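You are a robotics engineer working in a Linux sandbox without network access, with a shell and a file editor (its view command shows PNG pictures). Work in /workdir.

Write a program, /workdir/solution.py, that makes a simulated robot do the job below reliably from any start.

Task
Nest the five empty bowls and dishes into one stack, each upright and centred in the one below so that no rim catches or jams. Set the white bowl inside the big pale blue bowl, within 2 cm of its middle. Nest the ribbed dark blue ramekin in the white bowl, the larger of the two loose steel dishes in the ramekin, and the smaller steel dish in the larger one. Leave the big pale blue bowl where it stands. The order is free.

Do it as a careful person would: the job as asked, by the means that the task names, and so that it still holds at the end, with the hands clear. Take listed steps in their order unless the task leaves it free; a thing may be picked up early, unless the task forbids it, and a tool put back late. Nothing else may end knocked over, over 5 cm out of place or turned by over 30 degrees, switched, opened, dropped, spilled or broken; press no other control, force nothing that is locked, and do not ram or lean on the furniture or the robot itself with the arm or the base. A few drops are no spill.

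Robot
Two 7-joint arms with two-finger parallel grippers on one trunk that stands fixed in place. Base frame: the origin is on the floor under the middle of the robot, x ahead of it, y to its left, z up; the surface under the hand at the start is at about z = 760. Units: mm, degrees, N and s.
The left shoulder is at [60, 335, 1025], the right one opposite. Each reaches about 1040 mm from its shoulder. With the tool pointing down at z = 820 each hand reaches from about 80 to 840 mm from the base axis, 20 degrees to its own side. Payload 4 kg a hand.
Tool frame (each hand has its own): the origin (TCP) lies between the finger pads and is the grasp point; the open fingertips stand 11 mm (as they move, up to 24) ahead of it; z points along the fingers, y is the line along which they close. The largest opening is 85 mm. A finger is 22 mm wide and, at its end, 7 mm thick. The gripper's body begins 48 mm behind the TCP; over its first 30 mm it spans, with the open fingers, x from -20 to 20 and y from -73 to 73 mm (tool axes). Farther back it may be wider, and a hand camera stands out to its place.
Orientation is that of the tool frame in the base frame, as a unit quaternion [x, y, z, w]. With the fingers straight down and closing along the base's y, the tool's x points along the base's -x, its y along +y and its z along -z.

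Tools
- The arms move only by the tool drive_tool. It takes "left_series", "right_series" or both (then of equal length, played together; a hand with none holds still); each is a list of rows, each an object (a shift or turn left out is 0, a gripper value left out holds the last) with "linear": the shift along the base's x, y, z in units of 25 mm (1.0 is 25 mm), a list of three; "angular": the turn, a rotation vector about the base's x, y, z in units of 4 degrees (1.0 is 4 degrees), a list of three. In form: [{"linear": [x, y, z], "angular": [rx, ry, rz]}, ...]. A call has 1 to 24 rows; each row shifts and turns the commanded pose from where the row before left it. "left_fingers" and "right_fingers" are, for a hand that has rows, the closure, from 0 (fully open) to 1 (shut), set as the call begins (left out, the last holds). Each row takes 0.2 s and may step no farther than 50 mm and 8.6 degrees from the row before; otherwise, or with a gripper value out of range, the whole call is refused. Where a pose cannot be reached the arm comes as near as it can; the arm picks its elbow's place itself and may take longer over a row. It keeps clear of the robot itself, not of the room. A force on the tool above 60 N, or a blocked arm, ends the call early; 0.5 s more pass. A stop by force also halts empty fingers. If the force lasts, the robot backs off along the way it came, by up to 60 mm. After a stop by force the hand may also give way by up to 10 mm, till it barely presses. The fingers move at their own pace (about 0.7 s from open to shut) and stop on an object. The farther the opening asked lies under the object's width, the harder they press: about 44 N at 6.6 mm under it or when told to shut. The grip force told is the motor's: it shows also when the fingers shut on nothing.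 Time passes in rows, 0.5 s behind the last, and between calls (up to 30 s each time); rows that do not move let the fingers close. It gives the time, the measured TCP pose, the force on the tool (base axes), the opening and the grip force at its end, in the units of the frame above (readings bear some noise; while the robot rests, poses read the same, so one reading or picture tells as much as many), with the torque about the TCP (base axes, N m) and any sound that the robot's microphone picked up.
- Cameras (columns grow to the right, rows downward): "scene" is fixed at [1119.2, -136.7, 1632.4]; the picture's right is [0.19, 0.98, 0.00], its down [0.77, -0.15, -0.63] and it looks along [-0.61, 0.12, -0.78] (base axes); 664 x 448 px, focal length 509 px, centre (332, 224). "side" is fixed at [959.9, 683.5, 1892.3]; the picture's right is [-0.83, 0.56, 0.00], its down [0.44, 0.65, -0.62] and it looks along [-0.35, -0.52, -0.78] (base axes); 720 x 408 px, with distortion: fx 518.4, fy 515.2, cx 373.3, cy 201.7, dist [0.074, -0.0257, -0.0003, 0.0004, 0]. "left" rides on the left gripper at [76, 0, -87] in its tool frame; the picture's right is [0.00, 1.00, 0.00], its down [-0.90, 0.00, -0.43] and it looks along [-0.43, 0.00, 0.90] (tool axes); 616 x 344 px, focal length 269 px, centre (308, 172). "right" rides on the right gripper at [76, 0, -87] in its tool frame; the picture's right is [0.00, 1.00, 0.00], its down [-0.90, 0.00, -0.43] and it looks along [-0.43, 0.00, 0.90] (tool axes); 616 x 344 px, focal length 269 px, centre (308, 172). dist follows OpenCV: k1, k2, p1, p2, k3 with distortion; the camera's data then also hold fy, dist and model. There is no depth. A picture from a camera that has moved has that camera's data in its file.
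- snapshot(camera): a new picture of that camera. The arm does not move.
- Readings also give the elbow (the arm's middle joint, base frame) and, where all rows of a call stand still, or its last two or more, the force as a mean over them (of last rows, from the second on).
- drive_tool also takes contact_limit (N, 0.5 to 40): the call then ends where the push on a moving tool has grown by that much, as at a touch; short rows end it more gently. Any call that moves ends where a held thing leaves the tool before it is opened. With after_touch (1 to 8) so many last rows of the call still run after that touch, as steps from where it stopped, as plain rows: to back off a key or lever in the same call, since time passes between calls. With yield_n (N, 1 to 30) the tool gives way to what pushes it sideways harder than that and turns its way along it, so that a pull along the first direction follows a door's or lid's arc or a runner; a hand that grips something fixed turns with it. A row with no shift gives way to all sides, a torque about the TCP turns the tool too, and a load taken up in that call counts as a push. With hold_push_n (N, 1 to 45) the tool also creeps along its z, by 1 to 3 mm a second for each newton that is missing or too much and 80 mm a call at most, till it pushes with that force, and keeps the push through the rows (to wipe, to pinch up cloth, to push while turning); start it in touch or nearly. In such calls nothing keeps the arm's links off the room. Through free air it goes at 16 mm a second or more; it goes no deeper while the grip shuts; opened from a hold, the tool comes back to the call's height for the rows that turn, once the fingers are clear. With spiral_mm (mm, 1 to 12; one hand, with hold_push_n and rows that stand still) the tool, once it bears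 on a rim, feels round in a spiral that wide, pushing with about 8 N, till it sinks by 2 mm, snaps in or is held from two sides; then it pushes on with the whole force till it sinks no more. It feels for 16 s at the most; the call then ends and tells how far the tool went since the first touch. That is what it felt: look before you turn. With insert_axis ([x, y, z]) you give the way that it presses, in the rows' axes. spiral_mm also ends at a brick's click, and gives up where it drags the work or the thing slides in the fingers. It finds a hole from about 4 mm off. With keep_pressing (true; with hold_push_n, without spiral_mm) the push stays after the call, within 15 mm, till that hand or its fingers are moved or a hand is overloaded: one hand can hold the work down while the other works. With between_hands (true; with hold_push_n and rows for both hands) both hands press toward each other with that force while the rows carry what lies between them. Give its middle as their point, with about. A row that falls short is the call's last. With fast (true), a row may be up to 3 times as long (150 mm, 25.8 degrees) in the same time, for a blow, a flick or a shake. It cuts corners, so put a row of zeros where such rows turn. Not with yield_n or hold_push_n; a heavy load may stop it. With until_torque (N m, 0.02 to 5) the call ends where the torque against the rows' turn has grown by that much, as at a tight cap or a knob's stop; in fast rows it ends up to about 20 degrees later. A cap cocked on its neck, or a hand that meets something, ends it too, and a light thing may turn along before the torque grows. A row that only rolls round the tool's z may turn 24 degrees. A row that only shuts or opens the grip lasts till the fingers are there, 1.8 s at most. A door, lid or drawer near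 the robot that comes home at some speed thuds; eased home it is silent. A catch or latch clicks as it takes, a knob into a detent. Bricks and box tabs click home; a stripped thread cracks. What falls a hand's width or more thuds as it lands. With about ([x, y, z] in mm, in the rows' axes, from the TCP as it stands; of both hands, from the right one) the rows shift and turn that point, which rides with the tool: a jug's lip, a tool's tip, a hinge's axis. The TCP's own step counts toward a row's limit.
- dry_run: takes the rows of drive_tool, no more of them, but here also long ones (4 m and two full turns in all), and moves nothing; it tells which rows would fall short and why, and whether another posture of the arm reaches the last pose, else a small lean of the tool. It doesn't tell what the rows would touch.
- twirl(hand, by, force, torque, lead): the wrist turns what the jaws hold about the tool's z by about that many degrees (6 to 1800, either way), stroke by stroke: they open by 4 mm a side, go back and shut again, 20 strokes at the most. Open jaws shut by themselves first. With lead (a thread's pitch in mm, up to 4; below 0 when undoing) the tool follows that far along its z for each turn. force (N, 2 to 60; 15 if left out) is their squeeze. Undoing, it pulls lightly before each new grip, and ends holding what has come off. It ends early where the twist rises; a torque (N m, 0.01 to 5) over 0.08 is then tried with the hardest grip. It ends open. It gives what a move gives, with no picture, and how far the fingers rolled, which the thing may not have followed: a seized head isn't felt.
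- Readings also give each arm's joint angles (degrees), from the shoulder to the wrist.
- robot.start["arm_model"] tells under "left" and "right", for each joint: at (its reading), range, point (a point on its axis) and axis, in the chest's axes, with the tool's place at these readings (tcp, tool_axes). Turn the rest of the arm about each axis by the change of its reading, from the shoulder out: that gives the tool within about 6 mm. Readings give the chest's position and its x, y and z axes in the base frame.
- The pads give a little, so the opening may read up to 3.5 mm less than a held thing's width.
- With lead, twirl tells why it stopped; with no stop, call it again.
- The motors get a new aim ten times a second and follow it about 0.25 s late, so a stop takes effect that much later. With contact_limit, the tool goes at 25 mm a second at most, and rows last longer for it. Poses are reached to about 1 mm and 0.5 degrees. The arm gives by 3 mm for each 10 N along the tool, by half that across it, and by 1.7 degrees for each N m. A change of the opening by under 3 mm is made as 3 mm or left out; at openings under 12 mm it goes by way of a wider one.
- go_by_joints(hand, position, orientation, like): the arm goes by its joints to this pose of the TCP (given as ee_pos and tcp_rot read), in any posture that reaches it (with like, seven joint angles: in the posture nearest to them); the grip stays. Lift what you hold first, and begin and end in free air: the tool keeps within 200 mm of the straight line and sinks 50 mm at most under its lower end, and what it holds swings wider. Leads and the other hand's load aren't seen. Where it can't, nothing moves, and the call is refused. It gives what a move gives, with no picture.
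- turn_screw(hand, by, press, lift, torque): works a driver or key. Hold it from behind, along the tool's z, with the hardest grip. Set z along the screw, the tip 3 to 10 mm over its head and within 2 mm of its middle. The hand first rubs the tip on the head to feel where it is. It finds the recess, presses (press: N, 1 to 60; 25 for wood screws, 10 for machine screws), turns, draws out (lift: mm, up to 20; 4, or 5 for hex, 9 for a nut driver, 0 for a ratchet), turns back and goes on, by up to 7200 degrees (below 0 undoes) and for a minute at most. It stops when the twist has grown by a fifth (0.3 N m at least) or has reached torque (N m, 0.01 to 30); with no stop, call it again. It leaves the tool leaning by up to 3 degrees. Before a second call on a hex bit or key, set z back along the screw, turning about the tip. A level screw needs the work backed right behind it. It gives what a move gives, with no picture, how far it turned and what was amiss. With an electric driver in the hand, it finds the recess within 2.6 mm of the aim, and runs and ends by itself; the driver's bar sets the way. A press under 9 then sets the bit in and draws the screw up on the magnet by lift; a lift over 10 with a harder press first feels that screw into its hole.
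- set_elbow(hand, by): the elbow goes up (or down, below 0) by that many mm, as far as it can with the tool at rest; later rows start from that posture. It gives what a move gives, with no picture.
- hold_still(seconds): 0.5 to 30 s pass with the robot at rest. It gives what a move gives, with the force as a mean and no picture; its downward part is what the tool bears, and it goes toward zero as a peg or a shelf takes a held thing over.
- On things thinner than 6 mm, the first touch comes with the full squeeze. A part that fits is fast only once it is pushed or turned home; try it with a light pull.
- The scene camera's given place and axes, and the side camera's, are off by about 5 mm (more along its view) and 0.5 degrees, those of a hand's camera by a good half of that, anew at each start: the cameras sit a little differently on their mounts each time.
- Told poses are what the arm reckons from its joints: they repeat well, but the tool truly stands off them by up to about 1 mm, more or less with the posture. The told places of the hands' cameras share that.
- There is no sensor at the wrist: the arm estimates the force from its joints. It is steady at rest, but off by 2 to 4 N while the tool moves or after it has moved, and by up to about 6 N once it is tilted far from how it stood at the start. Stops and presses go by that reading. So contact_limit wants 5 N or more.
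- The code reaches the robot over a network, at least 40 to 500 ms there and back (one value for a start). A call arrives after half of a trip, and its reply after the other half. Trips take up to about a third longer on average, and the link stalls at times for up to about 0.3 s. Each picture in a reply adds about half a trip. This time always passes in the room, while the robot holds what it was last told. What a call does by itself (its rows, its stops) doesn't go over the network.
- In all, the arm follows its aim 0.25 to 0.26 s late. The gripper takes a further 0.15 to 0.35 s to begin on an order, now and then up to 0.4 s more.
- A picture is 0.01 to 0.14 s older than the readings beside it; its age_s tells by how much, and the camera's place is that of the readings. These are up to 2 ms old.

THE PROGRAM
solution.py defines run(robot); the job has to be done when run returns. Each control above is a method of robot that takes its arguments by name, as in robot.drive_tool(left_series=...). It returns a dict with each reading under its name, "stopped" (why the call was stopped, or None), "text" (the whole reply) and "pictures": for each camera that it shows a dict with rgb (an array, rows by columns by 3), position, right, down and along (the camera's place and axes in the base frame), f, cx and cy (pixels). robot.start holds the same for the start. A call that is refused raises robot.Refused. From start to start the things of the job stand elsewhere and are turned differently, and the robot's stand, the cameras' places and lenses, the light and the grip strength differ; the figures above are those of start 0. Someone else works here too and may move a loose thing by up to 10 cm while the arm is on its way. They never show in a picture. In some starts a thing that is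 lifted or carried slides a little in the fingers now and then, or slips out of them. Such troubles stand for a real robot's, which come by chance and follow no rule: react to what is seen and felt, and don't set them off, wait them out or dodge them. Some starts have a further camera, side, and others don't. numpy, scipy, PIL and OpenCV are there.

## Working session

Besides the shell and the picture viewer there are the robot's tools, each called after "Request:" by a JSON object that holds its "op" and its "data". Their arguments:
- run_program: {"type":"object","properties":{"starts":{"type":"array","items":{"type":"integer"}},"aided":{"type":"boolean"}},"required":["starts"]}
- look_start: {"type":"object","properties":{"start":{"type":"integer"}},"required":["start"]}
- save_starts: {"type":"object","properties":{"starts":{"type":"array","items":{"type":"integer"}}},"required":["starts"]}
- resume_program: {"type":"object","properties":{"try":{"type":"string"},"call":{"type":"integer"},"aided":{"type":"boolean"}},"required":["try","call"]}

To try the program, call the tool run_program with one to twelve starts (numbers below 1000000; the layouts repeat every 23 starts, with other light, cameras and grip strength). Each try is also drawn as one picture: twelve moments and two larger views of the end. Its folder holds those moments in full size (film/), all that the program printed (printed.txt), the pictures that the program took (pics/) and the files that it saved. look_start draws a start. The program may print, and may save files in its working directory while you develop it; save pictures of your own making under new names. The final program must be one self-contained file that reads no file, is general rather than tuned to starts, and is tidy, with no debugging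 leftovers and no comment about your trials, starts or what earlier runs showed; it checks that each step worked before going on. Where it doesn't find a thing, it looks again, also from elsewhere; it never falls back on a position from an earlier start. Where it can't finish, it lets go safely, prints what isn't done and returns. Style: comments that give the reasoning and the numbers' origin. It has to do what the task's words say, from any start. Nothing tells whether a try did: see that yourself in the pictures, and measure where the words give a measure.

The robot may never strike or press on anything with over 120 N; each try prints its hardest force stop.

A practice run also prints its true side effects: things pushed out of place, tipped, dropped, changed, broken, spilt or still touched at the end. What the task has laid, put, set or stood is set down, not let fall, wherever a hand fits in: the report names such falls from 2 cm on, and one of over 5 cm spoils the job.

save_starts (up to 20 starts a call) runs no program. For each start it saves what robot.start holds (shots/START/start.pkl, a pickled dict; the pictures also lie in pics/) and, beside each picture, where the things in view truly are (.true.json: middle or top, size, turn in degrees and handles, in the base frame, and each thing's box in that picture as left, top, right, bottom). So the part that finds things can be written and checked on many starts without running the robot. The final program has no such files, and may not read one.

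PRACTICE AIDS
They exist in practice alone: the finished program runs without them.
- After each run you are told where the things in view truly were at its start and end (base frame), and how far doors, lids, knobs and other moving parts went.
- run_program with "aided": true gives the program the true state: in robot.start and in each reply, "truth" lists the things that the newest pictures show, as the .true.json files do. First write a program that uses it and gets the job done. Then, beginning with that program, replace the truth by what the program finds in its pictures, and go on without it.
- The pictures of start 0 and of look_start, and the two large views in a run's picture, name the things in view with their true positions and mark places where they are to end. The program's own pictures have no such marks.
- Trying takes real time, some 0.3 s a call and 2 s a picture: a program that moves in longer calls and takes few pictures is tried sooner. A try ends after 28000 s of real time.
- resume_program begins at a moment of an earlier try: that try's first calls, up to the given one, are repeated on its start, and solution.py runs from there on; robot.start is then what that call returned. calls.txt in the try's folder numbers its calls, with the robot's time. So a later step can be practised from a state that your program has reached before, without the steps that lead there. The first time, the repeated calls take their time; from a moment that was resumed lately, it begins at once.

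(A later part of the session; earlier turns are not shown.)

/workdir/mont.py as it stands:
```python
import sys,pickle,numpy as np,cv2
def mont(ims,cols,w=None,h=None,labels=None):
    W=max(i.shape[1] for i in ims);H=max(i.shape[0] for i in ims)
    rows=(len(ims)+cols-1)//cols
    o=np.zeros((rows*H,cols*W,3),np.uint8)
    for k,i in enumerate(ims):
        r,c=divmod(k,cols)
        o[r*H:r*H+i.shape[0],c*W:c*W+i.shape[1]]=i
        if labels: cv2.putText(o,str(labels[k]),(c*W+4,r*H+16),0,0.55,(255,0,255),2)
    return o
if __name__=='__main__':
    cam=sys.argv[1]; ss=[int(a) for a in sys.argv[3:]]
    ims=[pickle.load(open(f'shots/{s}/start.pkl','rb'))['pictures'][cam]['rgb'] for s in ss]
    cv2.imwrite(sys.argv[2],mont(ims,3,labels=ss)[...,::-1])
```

Request:
{"op": "run_program", "data": {"starts": [100,101,102,103,104,105,106,107,108,109,110,111]}}

```text
start 100: the program ran to its end; ended at 325 s after 187 calls; force stops 0; side effects: none; picture: runs/017_start100/film.png
truly, at the start (base frame, mm): rice bowl middle [572.0, 321.0, 783.0], turned -106.0 degrees; wash bowl top [534.0, -106.0, 767.0], turned 100.0 degrees; ramekin middle [489.0, -380.0, 783.0], turned -81.0 degrees; weighing dish middle [705.0, 420.0, 771.0], turned -168.0 degrees; small weighing dish middle [670.0, -200.0, 768.0], turned -90.0 degrees; wash bowl middle [534.0, -106.0, 788.0], turned 100.0 degrees; teaspoon middle [800.0, 420.0, 767.0], turned -82.0 degrees
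truly, at the end (base frame, mm): rice bowl middle [534.0, -107.0, 790.0], turned -135.0 degrees; wash bowl top [534.0, -106.0, 767.0], turned 100.0 degrees; ramekin middle [534.0, -107.0, 815.0], turned -51.0 degrees; weighing dish middle [534.0, -107.0, 811.0], turned 147.0 degrees; small weighing dish middle [534.0, -107.0, 813.0], turned -75.0 degrees; tester slider middle [744.0, -387.0, 777.0], slid to 0.0 (shut 0.0, open 20.0); beaker middle [770.0, 615.0, 795.0], turned -90.0 degrees
truly, parts that move: tester slider slides from 0 (shut) to 20 (open) mm: 0 at the start, 0 to 0 on the way, 0 at the end; tare key slides from 0 (shut) to 1 (open) mm: -0 at the start, -0 to -0 on the way, -0 at the end; mode key slides from 0 (shut) to 1 (open) mm: -0 at the start, -0 to -0 on the way, -0 at the end; power key slides from 0 (shut) to 1 (open) mm: -0 at the start, -0 to -0 on the way, -0 at the end; right work table drawer slides from 0 (shut) to 661 (open) mm: 0 at the start, 0 to 0 on the way, 0 at the end; left work table drawer slides from 0 (shut) to 661 (open) mm: 0 at the start, 0 to 0 on the way, 0 at the end; tester needle turns from -44 (shut) to 46 (open) degrees: -44 at the start, -44 to -44 on the way, -44 at the end; weight case lid turns from 0 (shut) to 92 (open) degrees: -0 at the start, -0 to -0 on the way, -0 at the end
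The white bowl sits in the big pale blue bowl.
The ramekin sits in the white bowl.
The larger steel dish sits in the ramekin.
The smaller steel dish sits in the larger steel dish.
All five are nested.

start 101: the program ran to its end; ended at 408 s after 211 calls; force stops 0; side effects: none; picture: runs/017_start101/film.png
truly, at the start (base frame, mm): rice bowl middle [606.0, 117.0, 783.0], turned -73.0 degrees; wash bowl top [605.0, -115.0, 767.0], turned 89.0 degrees; ramekin middle [707.0, -265.0, 783.0], turned 166.0 degrees; weighing dish middle [575.0, 257.0, 771.0], turned 9.0 degrees; small weighing dish middle [574.0, -424.0, 768.0], turned -77.0 degrees; wash bowl middle [605.0, -115.0, 788.0], turned 89.0 degrees; tare key middle [831.0, -120.0, 782.0], slid to -0.0 (shut 0.0, open 1.0); mode key middle [838.0, -120.0, 782.0], slid to -0.0 (shut 0.0, open 1.0); power key middle [844.0, -120.0, 782.0], slid to -0.0 (shut 0.0, open 1.0); tester slider middle [795.0, -437.0, 777.0], slid to 0.0 (shut 0.0, open 20.0)
truly, at the end (base frame, mm): rice bowl middle [603.0, -116.0, 790.0], turned -88.0 degrees; wash bowl top [605.0, -115.0, 767.0], turned 89.0 degrees; ramekin middle [603.0, -116.0, 816.0], turned 179.0 degrees; weighing dish middle [603.0, -115.0, 811.0], turned -22.0 degrees; small weighing dish middle [604.0, -116.0, 813.0], turned -46.0 degrees
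truly, parts that move: tare key slides from 0 (shut) to 1 (open) mm: -0 at the start, -0 to -0 on the way, -0 at the end; mode key slides from 0 (shut) to 1 (open) mm: -0 at the start, -0 to -0 on the way, -0 at the end; power key slides from 0 (shut) to 1 (open) mm: -0 at the start, -0 to -0 on the way, -0 at the end; tester slider slides from 0 (shut) to 20 (open) mm: 0 at the start, 0 to 0 on the way, 0 at the end; left work table drawer slides from 0 (shut) to 661 (open) mm: 0 at the start, 0 to 0 on the way, 0 at the end; case hook turns from 0 (shut) to 70 (open) degrees: 0 at the start, 0 to 0 on the way, 0 at the end; tester needle turns from -44 (shut) to 46 (open) degrees: -44 at the start, -44 to -44 on the way, -44 at the end
The white bowl sits in the big pale blue bowl.
The ramekin sits in the white bowl.
The larger steel dish sits in the ramekin.
The smaller steel dish sits in the larger steel dish.
All five are nested.

start 102: the program ran to its end; ended at 378 s after 183 calls; force stops 0; side effects: none; picture: runs/017_start102/film.png
truly, at the start (base frame, mm): rice bowl middle [610.0, 172.0, 783.0], turned 53.0 degrees; wash bowl top [563.0, -134.0, 767.0], turned -103.0 degrees; ramekin middle [630.0, -406.0, 783.0], turned -7.0 degrees; weighing dish middle [607.0, 342.0, 771.0], turned -48.0 degrees; small weighing dish middle [619.0, -287.0, 768.0], turned -2.0 degrees; wash bowl middle [563.0, -134.0, 788.0], turned -103.0 degrees
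truly, at the end (base frame, mm): rice bowl middle [563.0, -136.0, 790.0], turned 38.0 degrees; wash bowl top [563.0, -134.0, 767.0], turned -103.0 degrees; ramekin middle [563.0, -136.0, 816.0], turned 23.0 degrees; weighing dish middle [562.0, -136.0, 811.0], turned -92.0 degrees; small weighing dish middle [562.0, -136.0, 813.0], turned 15.0 degrees; tester slider middle [744.0, -387.0, 777.0], slid to 0.0 (shut 0.0, open 20.0)
truly, parts that move: tester slider slides from 0 (shut) to 20 (open) mm: 0 at the start, 0 to 0 on the way, 0 at the end; power key slides from 0 (shut) to 1 (open) mm: -0 at the start, -0 to -0 on the way, -0 at the end; right work table drawer slides from 0 (shut) to 661 (open) mm: 0 at the start, 0 to 0 on the way, 0 at the end; tare key slides from 0 (shut) to 1 (open) mm: -0 at the start, -0 to -0 on the way, -0 at the end; mode key slides from 0 (shut) to 1 (open) mm: -0 at the start, -0 to -0 on the way, -0 at the end; left work table drawer slides from 0 (shut) to 661 (open) mm: 0 at the start, 0 to 0 on the way, 0 at the end; case hook turns from 0 (shut) to 70 (open) degrees: 0 at the start, 0 to 0 on the way, 0 at the end; weight case lid turns from 0 (shut) to 92 (open) degrees: -0 at the start, -0 to -0 on the way, -0 at the end
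The white bowl sits in the big pale blue bowl.
The ramekin sits in the white bowl.
The larger steel dish sits in the ramekin.
The smaller steel dish sits in the larger steel dish.
All five are nested.

start 103: the program ran to its end; ended at 342 s after 184 calls; force stops 0; side effects: none; picture: runs/017_start103/film.png
truly, at the start (base frame, mm): rice bowl middle [567.0, 121.0, 783.0], turned -40.0 degrees; wash bowl top [563.0, -65.0, 767.0], turned -94.0 degrees; ramekin middle [712.0, -371.0, 783.0], turned -3.0 degrees; weighing dish middle [729.0, 233.0, 771.0], turned -159.0 degrees; small weighing dish middle [579.0, -281.0, 768.0], turned -73.0 degrees; wash bowl middle [563.0, -65.0, 788.0], turned -94.0 degrees
truly, at the end (base frame, mm): rice bowl middle [563.0, -65.0, 790.0], turned -41.0 degrees; wash bowl top [563.0, -65.0, 767.0], turned -94.0 degrees; ramekin middle [563.0, -65.0, 815.0], turned 43.0 degrees; weighing dish middle [563.0, -64.0, 810.0], turned 171.0 degrees; small weighing dish middle [564.0, -66.0, 812.0], turned -59.0 degrees
truly, parts that move: tare key slides from 0 (shut) to 1 (open) mm: -0 at the start, -0 to -0 on the way, -0 at the end; mode key slides from 0 (shut) to 1 (open) mm: -0 at the start, -0 to -0 on the way, -0 at the end; power key slides from 0 (shut) to 1 (open) mm: -0 at the start, -0 to -0 on the way, -0 at the end; tester slider slides from 0 (shut) to 20 (open) mm: 0 at the start, 0 to 0 on the way, 0 at the end; left work table drawer slides from 0 (shut) to 661 (open) mm: 0 at the start, 0 to 0 on the way, 0 at the end; weight case lid turns from 0 (shut) to 92 (open) degrees: -0 at the start, -0 to -0 on the way, -0 at the end; right work table drawer slides from 0 (shut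) to 661 (open) mm: 0 at the start, 0 to 0 on the way, 0 at the end; case hook turns from 0 (shut) to 70 (open) degrees: 0 at the start, 0 to 0 on the way, 0 at the end
The white bowl sits in the big pale blue bowl.
The ramekin sits in the white bowl.
The larger steel dish sits in the ramekin.
The smaller steel dish sits in the larger steel dish.
All five are nested.

start 104: the program ran to its end; ended at 358 s after 194 calls; force stops 0; side effects: none; picture: runs/017_start104/film.png
truly, at the start (base frame, mm): rice bowl middle [583.0, 353.0, 783.0], turned 97.0 degrees; wash bowl top [621.0, -6.0, 767.0], turned 65.0 degrees; ramekin middle [694.0, -337.0, 783.0], turned -158.0 degrees; weighing dish middle [664.0, 154.0, 771.0], turned 99.0 degrees; small weighing dish middle [667.0, -162.0, 768.0], turned 69.0 degrees; wash bowl middle [621.0, -6.0, 788.0], turned 65.0 degrees
truly, at the end (base frame, mm): rice bowl middle [619.0, -7.0, 790.0], turned 69.0 degrees; wash bowl top [621.0, -6.0, 767.0], turned 65.0 degrees; ramekin middle [619.0, -7.0, 816.0], turned -110.0 degrees; weighing dish middle [620.0, -7.0, 811.0], turned 85.0 degrees; small weighing dish middle [620.0, -7.0, 813.0], turned 86.0 degrees
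truly, parts that move: mode key slides from 0 (shut) to 1 (open) mm: -0 at the start, -0 to -0 on the way, -0 at the end; tester slider slides from 0 (shut) to 20 (open) mm: 0 at the start, 0 to 0 on the way, 0 at the end; tare key slides from 0 (shut) to 1 (open) mm: -0 at the start, -0 to -0 on the way, -0 at the end; power key slides from 0 (shut) to 1 (open) mm: -0 at the start, -0 to -0 on the way, -0 at the end; left work table drawer slides from 0 (shut) to 661 (open) mm: 0 at the start, 0 to 0 on the way, 0 at the end; case hook turns from 0 (shut) to 70 (open) degrees: 0 at the start, 0 to 0 on the way, 0 at the end; weight case lid turns from 0 (shut) to 92 (open) degrees: -0 at the start, -0 to -0 on the way, -0 at the end; tester needle turns from -44 (shut) to 46 (open) degrees: -44 at the start, -44 to -44 on the way, -44 at the end
The white bowl sits in the big pale blue bowl.
Setback with the ramekin: the ramekin has been moved.
The ramekin sits in the white bowl.
The larger steel dish sits in the ramekin.
The smaller steel dish sits in the larger steel dish.
All five are nested.

start 105: the program ran to its end; ended at 318 s after 185 calls; force stops 0; side effects: none; picture: runs/017_start105/film.png
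truly, at the start (base frame, mm): rice bowl middle [598.0, 233.0, 783.0], turned -52.0 degrees; wash bowl top [649.0, 36.0, 767.0], turned 67.0 degrees; ramekin middle [571.0, -421.0, 783.0], turned -14.0 degrees; weighing dish middle [531.0, 378.0, 771.0], turned -100.0 degrees; small weighing dish middle [695.0, -179.0, 768.0], turned 171.0 degrees; wash bowl middle [649.0, 36.0, 788.0], turned 67.0 degrees
truly, at the end (base frame, mm): rice bowl middle [650.0, 34.0, 790.0], turned -66.0 degrees; wash bowl top [649.0, 36.0, 767.0], turned 67.0 degrees; ramekin middle [650.0, 34.0, 815.0], turned 92.0 degrees; weighing dish middle [651.0, 34.0, 811.0], turned -130.0 degrees; small weighing dish middle [652.0, 35.0, 813.0], turned -176.0 degrees
truly, parts that move: tare key slides from 0 (shut) to 1 (open) mm: -0 at the start, -0 to -0 on the way, -0 at the end; mode key slides from 0 (shut) to 1 (open) mm: -0 at the start, -0 to -0 on the way, -0 at the end; power key slides from 0 (shut) to 1 (open) mm: -0 at the start, -0 to -0 on the way, -0 at the end; left work table drawer slides from 0 (shut) to 661 (open) mm: 0 at the start, 0 to 0 on the way, 0 at the end; tester slider slides from 0 (shut) to 20 (open) mm: 0 at the start, 0 to 0 on the way, 0 at the end; case hook turns from 0 (shut) to 70 (open) degrees: 0 at the start, 0 to 0 on the way, 0 at the end; weight case lid turns from 0 (shut) to 92 (open) degrees: -0 at the start, -0 to -0 on the way, -0 at the end; tester needle turns from -44 (shut) to 46 (open) degrees: -44 at the start, -44 to -44 on the way, -44 at the end
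The white bowl sits in the big pale blue bowl.
The ramekin sits in the white bowl.
The larger steel dish sits in the ramekin.
The smaller steel dish sits in the larger steel dish.
All five are nested.

start 106: the program ran to its end; ended at 354 s after 189 calls; force stops 0; side effects: none; picture: runs/017_start106/film.png
truly, at the start (base frame, mm): rice bowl middle [510.0, 367.0, 783.0], turned 117.0 degrees; wash bowl top [610.0, 26.0, 767.0], turned -168.0 degrees; ramekin middle [548.0, -206.0, 783.0], turned -142.0 degrees; weighing dish middle [609.0, 205.0, 771.0], turned 168.0 degrees; small weighing dish middle [673.0, -199.0, 768.0], turned 98.0 degrees; wash bowl middle [610.0, 26.0, 788.0], turned -168.0 degrees
truly, at the end (base frame, mm): rice bowl middle [610.0, 27.0, 790.0], turned 85.0 degrees; wash bowl top [610.0, 26.0, 767.0], turned -168.0 degrees; ramekin middle [610.0, 27.0, 815.0], turned -112.0 degrees; weighing dish middle [610.0, 26.0, 811.0], turned 152.0 degrees; small weighing dish middle [610.0, 27.0, 813.0], turned 114.0 degrees
truly, parts that move: tester slider slides from 0 (shut) to 20 (open) mm: 0 at the start, 0 to 0 on the way, 0 at the end; tare key slides from 0 (shut) to 1 (open) mm: -0 at the start, -0 to -0 on the way, -0 at the end; mode key slides from 0 (shut) to 1 (open) mm: -0 at the start, -0 to -0 on the way, -0 at the end; power key slides from 0 (shut) to 1 (open) mm: -0 at the start, -0 to -0 on the way, -0 at the end; case hook turns from 0 (shut) to 70 (open) degrees: 0 at the start, 0 to 0 on the way, 0 at the end; tester needle turns from -44 (shut) to 46 (open) degrees: -44 at the start, -44 to -44 on the way, -44 at the end
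The white bowl sits in the big pale blue bowl.
The ramekin sits in the white bowl.
The larger steel dish sits in the ramekin.
The smaller steel dish sits in the larger steel dish.
All five are nested.

start 107: the program ran to its end; ended at 403 s after 228 calls; force stops 0; side effects: none; picture: runs/017_start107/film.png
truly, at the start (base frame, mm): rice bowl middle [688.0, 293.0, 783.0], turned -89.0 degrees; wash bowl top [674.0, -49.0, 767.0], turned 50.0 degrees; ramekin middle [596.0, -317.0, 783.0], turned -131.0 degrees; weighing dish middle [748.0, 155.0, 771.0], turned -52.0 degrees; small weighing dish middle [732.0, -348.0, 768.0], turned -98.0 degrees; wash bowl middle [674.0, -49.0, 788.0], turned 50.0 degrees
truly, at the end (base frame, mm): rice bowl middle [674.0, -50.0, 790.0], turned -119.0 degrees; wash bowl top [674.0, -49.0, 767.0], turned 50.0 degrees; ramekin middle [674.0, -51.0, 815.0], turned -70.0 degrees; weighing dish middle [675.0, -51.0, 811.0], turned -82.0 degrees; small weighing dish middle [675.0, -51.0, 813.0], turned -127.0 degrees
truly, parts that move: tester slider slides from 0 (shut) to 20 (open) mm: 0 at the start, 0 to 0 on the way, 0 at the end; tare key slides from 0 (shut) to 1 (open) mm: -0 at the start, -0 to -0 on the way, -0 at the end; mode key slides from 0 (shut) to 1 (open) mm: -0 at the start, -0 to -0 on the way, -0 at the end; power key slides from 0 (shut) to 1 (open) mm: -0 at the start, -0 to -0 on the way, -0 at the end; case hook turns from 0 (shut) to 70 (open) degrees: 0 at the start, 0 to 0 on the way, 0 at the end; weight case lid turns from 0 (shut) to 92 (open) degrees: -0 at the start, -0 to -0 on the way, -0 at the end; tester needle turns from -44 (shut) to 46 (open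) degrees: -44 at the start, -44 to -44 on the way, -44 at the end
The white bowl sits in the big pale blue bowl.
The ramekin sits in the white bowl.
Setback with the larger steel dish: the larger steel dish has been moved.
The larger steel dish sits in the ramekin.
The smaller steel dish sits in the larger steel dish.
All five are nested.

start 108: the program ran to its end; ended at 378 s after 206 calls; force stops 0; side effects: none; picture: runs/017_start108/film.png
truly, at the start (base frame, mm): rice bowl middle [553.0, 101.0, 783.0], turned 47.0 degrees; wash bowl top [536.0, -93.0, 767.0], turned -86.0 degrees; ramekin middle [545.0, -516.0, 783.0], turned -55.0 degrees; weighing dish middle [664.0, 267.0, 771.0], turned 102.0 degrees; small weighing dish middle [522.0, -328.0, 768.0], turned -149.0 degrees; wash bowl middle [536.0, -93.0, 788.0], turned -86.0 degrees
truly, at the end (base frame, mm): rice bowl middle [537.0, -92.0, 790.0], turned 50.0 degrees; wash bowl top [536.0, -93.0, 767.0], turned -86.0 degrees; ramekin middle [537.0, -92.0, 815.0], turned 4.0 degrees; weighing dish middle [538.0, -90.0, 810.0], turned 73.0 degrees; small weighing dish middle [538.0, -90.0, 812.0], turned -120.0 degrees; tester slider middle [744.0, -437.0, 777.0], slid to 0.0 (shut 0.0, open 20.0); beaker middle [770.0, 565.0, 795.0], turned -90.0 degrees; battery tester middle [766.0, -470.0, 770.0], turned -90.0 degrees
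truly, parts that move: tare key slides from 0 (shut) to 1 (open) mm: -0 at the start, -0 to -0 on the way, -0 at the end; mode key slides from 0 (shut) to 1 (open) mm: -0 at the start, -0 to -0 on the way, -0 at the end; power key slides from 0 (shut) to 1 (open) mm: -0 at the start, -0 to -0 on the way, -0 at the end; tester slider slides from 0 (shut) to 20 (open) mm: 0 at the start, 0 to 0 on the way, 0 at the end; left work table drawer slides from 0 (shut) to 661 (open) mm: 0 at the start, 0 to 0 on the way, 0 at the end; case hook turns from 0 (shut) to 70 (open) degrees: 0 at the start, 0 to 0 on the way, 0 at the end; weight case lid turns from 0 (shut) to 92 (open) degrees: -0 at the start, -0 to -0 on the way, -0 at the end
The white bowl sits in the big pale blue bowl.
Setback with the ramekin: the ramekin has been moved.
The ramekin sits in the white bowl.
The larger steel dish sits in the ramekin.
The smaller steel dish sits in the larger steel dish.
All five are nested.

start 109: the program ran to its end; ended at 348 s after 202 calls; force stops 0; side effects: none; picture: runs/017_start109/film.png
truly, at the start (base frame, mm): rice bowl middle [555.0, 229.0, 783.0], turned 125.0 degrees; wash bowl top [598.0, -31.0, 767.0], turned -72.0 degrees; ramekin middle [544.0, -294.0, 783.0], turned -35.0 degrees; weighing dish middle [582.0, 416.0, 771.0], turned 112.0 degrees; small weighing dish middle [673.0, -371.0, 768.0], turned -172.0 degrees; wash bowl middle [598.0, -31.0, 788.0], turned -72.0 degrees
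truly, at the end (base frame, mm): rice bowl middle [598.0, -31.0, 790.0], turned 110.0 degrees; wash bowl top [598.0, -31.0, 767.0], turned -72.0 degrees; ramekin middle [598.0, -30.0, 815.0], turned 12.0 degrees; weighing dish middle [597.0, -30.0, 810.0], turned 67.0 degrees; small weighing dish middle [598.0, -31.0, 812.0], turned -143.0 degrees
truly, parts that move: tester slider slides from 0 (shut) to 20 (open) mm: 0 at the start, 0 to 0 on the way, 0 at the end; tare key slides from 0 (shut) to 1 (open) mm: -0 at the start, -0 to -0 on the way, -0 at the end; mode key slides from 0 (shut) to 1 (open) mm: -0 at the start, -0 to -0 on the way, -0 at the end; power key slides from 0 (shut) to 1 (open) mm: -0 at the start, -0 to -0 on the way, -0 at the end; right work table drawer slides from 0 (shut) to 661 (open) mm: 0 at the start, 0 to 0 on the way, 0 at the end; left work table drawer slides from 0 (shut) to 661 (open) mm: 0 at the start, 0 to 0 on the way, 0 at the end; case hook turns from 0 (shut) to 70 (open) degrees: 0 at the start, 0 to 0 on the way, 0 at the end; tester needle turns from -44 (shut) to 46 (open) degrees: -44 at the start, -44 to -44 on the way, -44 at the end
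The white bowl sits in the big pale blue bowl.
Setback with the ramekin: the ramekin has been moved.
The ramekin sits in the white bowl.
The larger steel dish sits in the ramekin.
The smaller steel dish sits in the larger steel dish.
All five are nested.

start 110: the program ran to its end; ended at 423 s after 202 calls; force stops 0; side effects: none; picture: runs/017_start110/film.png
truly, at the start (base frame, mm): rice bowl middle [491.0, 198.0, 783.0], turned 142.0 degrees; wash bowl top [541.0, -56.0, 767.0], turned 40.0 degrees; ramekin middle [477.0, -426.0, 783.0], turned 172.0 degrees; weighing dish middle [632.0, 320.0, 771.0], turned -81.0 degrees; small weighing dish middle [536.0, -290.0, 768.0], turned -94.0 degrees; wash bowl middle [541.0, -56.0, 788.0], turned 40.0 degrees
truly, at the end (base frame, mm): rice bowl middle [541.0, -56.0, 790.0], turned 143.0 degrees; wash bowl top [541.0, -56.0, 767.0], turned 40.0 degrees; ramekin middle [540.0, -56.0, 816.0], turned -141.0 degrees; weighing dish middle [539.0, -56.0, 811.0], turned -126.0 degrees; small weighing dish middle [540.0, -57.0, 813.0], turned -77.0 degrees; tester slider middle [744.0, -387.0, 777.0], slid to 0.0 (shut 0.0, open 20.0); beaker middle [770.0, 615.0, 795.0], turned -90.0 degrees
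truly, parts that move: tare key slides from 0 (shut) to 1 (open) mm: -0 at the start, -0 to -0 on the way, -0 at the end; mode key slides from 0 (shut) to 1 (open) mm: -0 at the start, -0 to -0 on the way, -0 at the end; power key slides from 0 (shut) to 1 (open) mm: -0 at the start, -0 to -0 on the way, -0 at the end; tester slider slides from 0 (shut) to 20 (open) mm: 0 at the start, 0 to 0 on the way, 0 at the end; left work table drawer slides from 0 (shut) to 661 (open) mm: 0 at the start, 0 to 0 on the way, 0 at the end; right work table drawer slides from 0 (shut) to 661 (open) mm: 0 at the start, 0 to 0 on the way, 0 at the end; case hook turns from 0 (shut) to 70 (open) degrees: 0 at the start, 0 to 0 on the way, 0 at the end; weight case lid turns from 0 (shut) to 92 (open) degrees: -0 at the start, -0 to -0 on the way, -0 at the end
The white bowl sits in the big pale blue bowl.
Setback with the ramekin: the ramekin has been moved.
The ramekin sits in the white bowl.
The larger steel dish sits in the ramekin.
The smaller steel dish sits in the larger steel dish.
All five are nested.

start 111: the program ran to its end; ended at 368 s after 182 calls; force stops 0; side effects: none; picture: runs/017_start111/film.png
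truly, at the start (base frame, mm): rice bowl middle [684.0, 235.0, 783.0], turned 19.0 degrees; wash bowl top [609.0, 22.0, 767.0], turned -162.0 degrees; ramekin middle [593.0, -157.0, 783.0], turned 3.0 degrees; weighing dish middle [714.0, 423.0, 771.0], turned 165.0 degrees; small weighing dish middle [721.0, -313.0, 768.0], turned -168.0 degrees; wash bowl middle [609.0, 22.0, 788.0], turned -162.0 degrees; tester slider middle [794.0, -337.0, 777.0], slid to 0.0 (shut 0.0, open 20.0); battery tester middle [816.0, -370.0, 770.0], turned -90.0 degrees
truly, at the end (base frame, mm): rice bowl middle [607.0, 21.0, 790.0], turned 5.0 degrees; wash bowl top [609.0, 22.0, 767.0], turned -162.0 degrees; ramekin middle [607.0, 21.0, 815.0], turned 47.0 degrees; weighing dish middle [608.0, 22.0, 811.0], turned 136.0 degrees; small weighing dish middle [607.0, 23.0, 813.0], turned -154.0 degrees
truly, parts that move: tester slider slides from 0 (shut) to 20 (open) mm: 0 at the start, 0 to 0 on the way, 0 at the end; tare key slides from 0 (shut) to 1 (open) mm: -0 at the start, -0 to -0 on the way, -0 at the end; mode key slides from 0 (shut) to 1 (open) mm: -0 at the start, -0 to -0 on the way, -0 at the end; power key slides from 0 (shut) to 1 (open) mm: -0 at the start, -0 to -0 on the way, -0 at the end; weight case lid turns from 0 (shut) to 92 (open) degrees: -0 at the start, -0 to -0 on the way, -0 at the end; case hook turns from 0 (shut) to 70 (open) degrees: 0 at the start, 0 to 0 on the way, 0 at the end; tester needle turns from -44 (shut) to 46 (open) degrees: -44 at the start, -44 to -44 on the way, -44 at the end
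The white bowl sits in the big pale blue bowl.
The ramekin sits in the white bowl.
The larger steel dish sits in the ramekin.
The smaller steel dish sits in the larger steel dish.
All five are nested.
```

View /workdir/runs/017_start107/film.png

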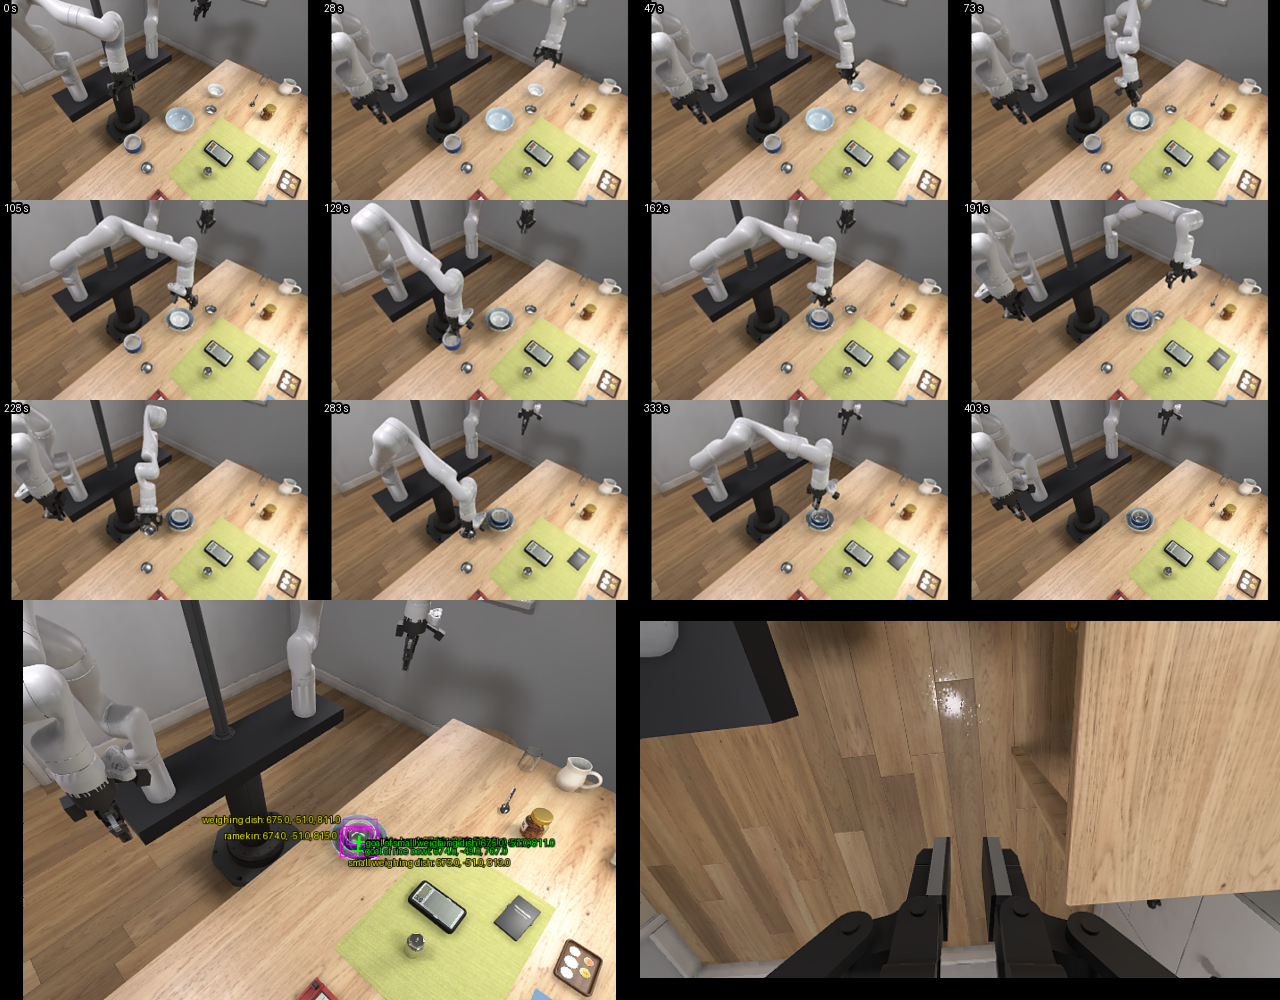

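```bash
cd /workdir; cat > ends.py <<'EOF'
# montage of the last hand picture of each try (the final check of the stack)
import sys,glob,cv2,numpy as np
from mont import mont
ims=[];L=[]
for d in sorted(glob.glob('runs/%s_start*'%sys.argv[1])):
    f=sorted(x for x in glob.glob(d+'/pics/*.png') if 'left' in x or 'right' in x)[-2]
    im=cv2.imread(f)[20:260,168:448]; ims.append(cv2.resize(im,None,fx=1.3,fy=1.3,interpolation=cv2.INTER_CUBIC)[...,::-1].copy()); L.append(d[5:])
cv2.imwrite('v/a.png',mont(ims,4,labels=L)[...,::-1])
EOF
python3 ends.py 017
```

```text
(no output)
```

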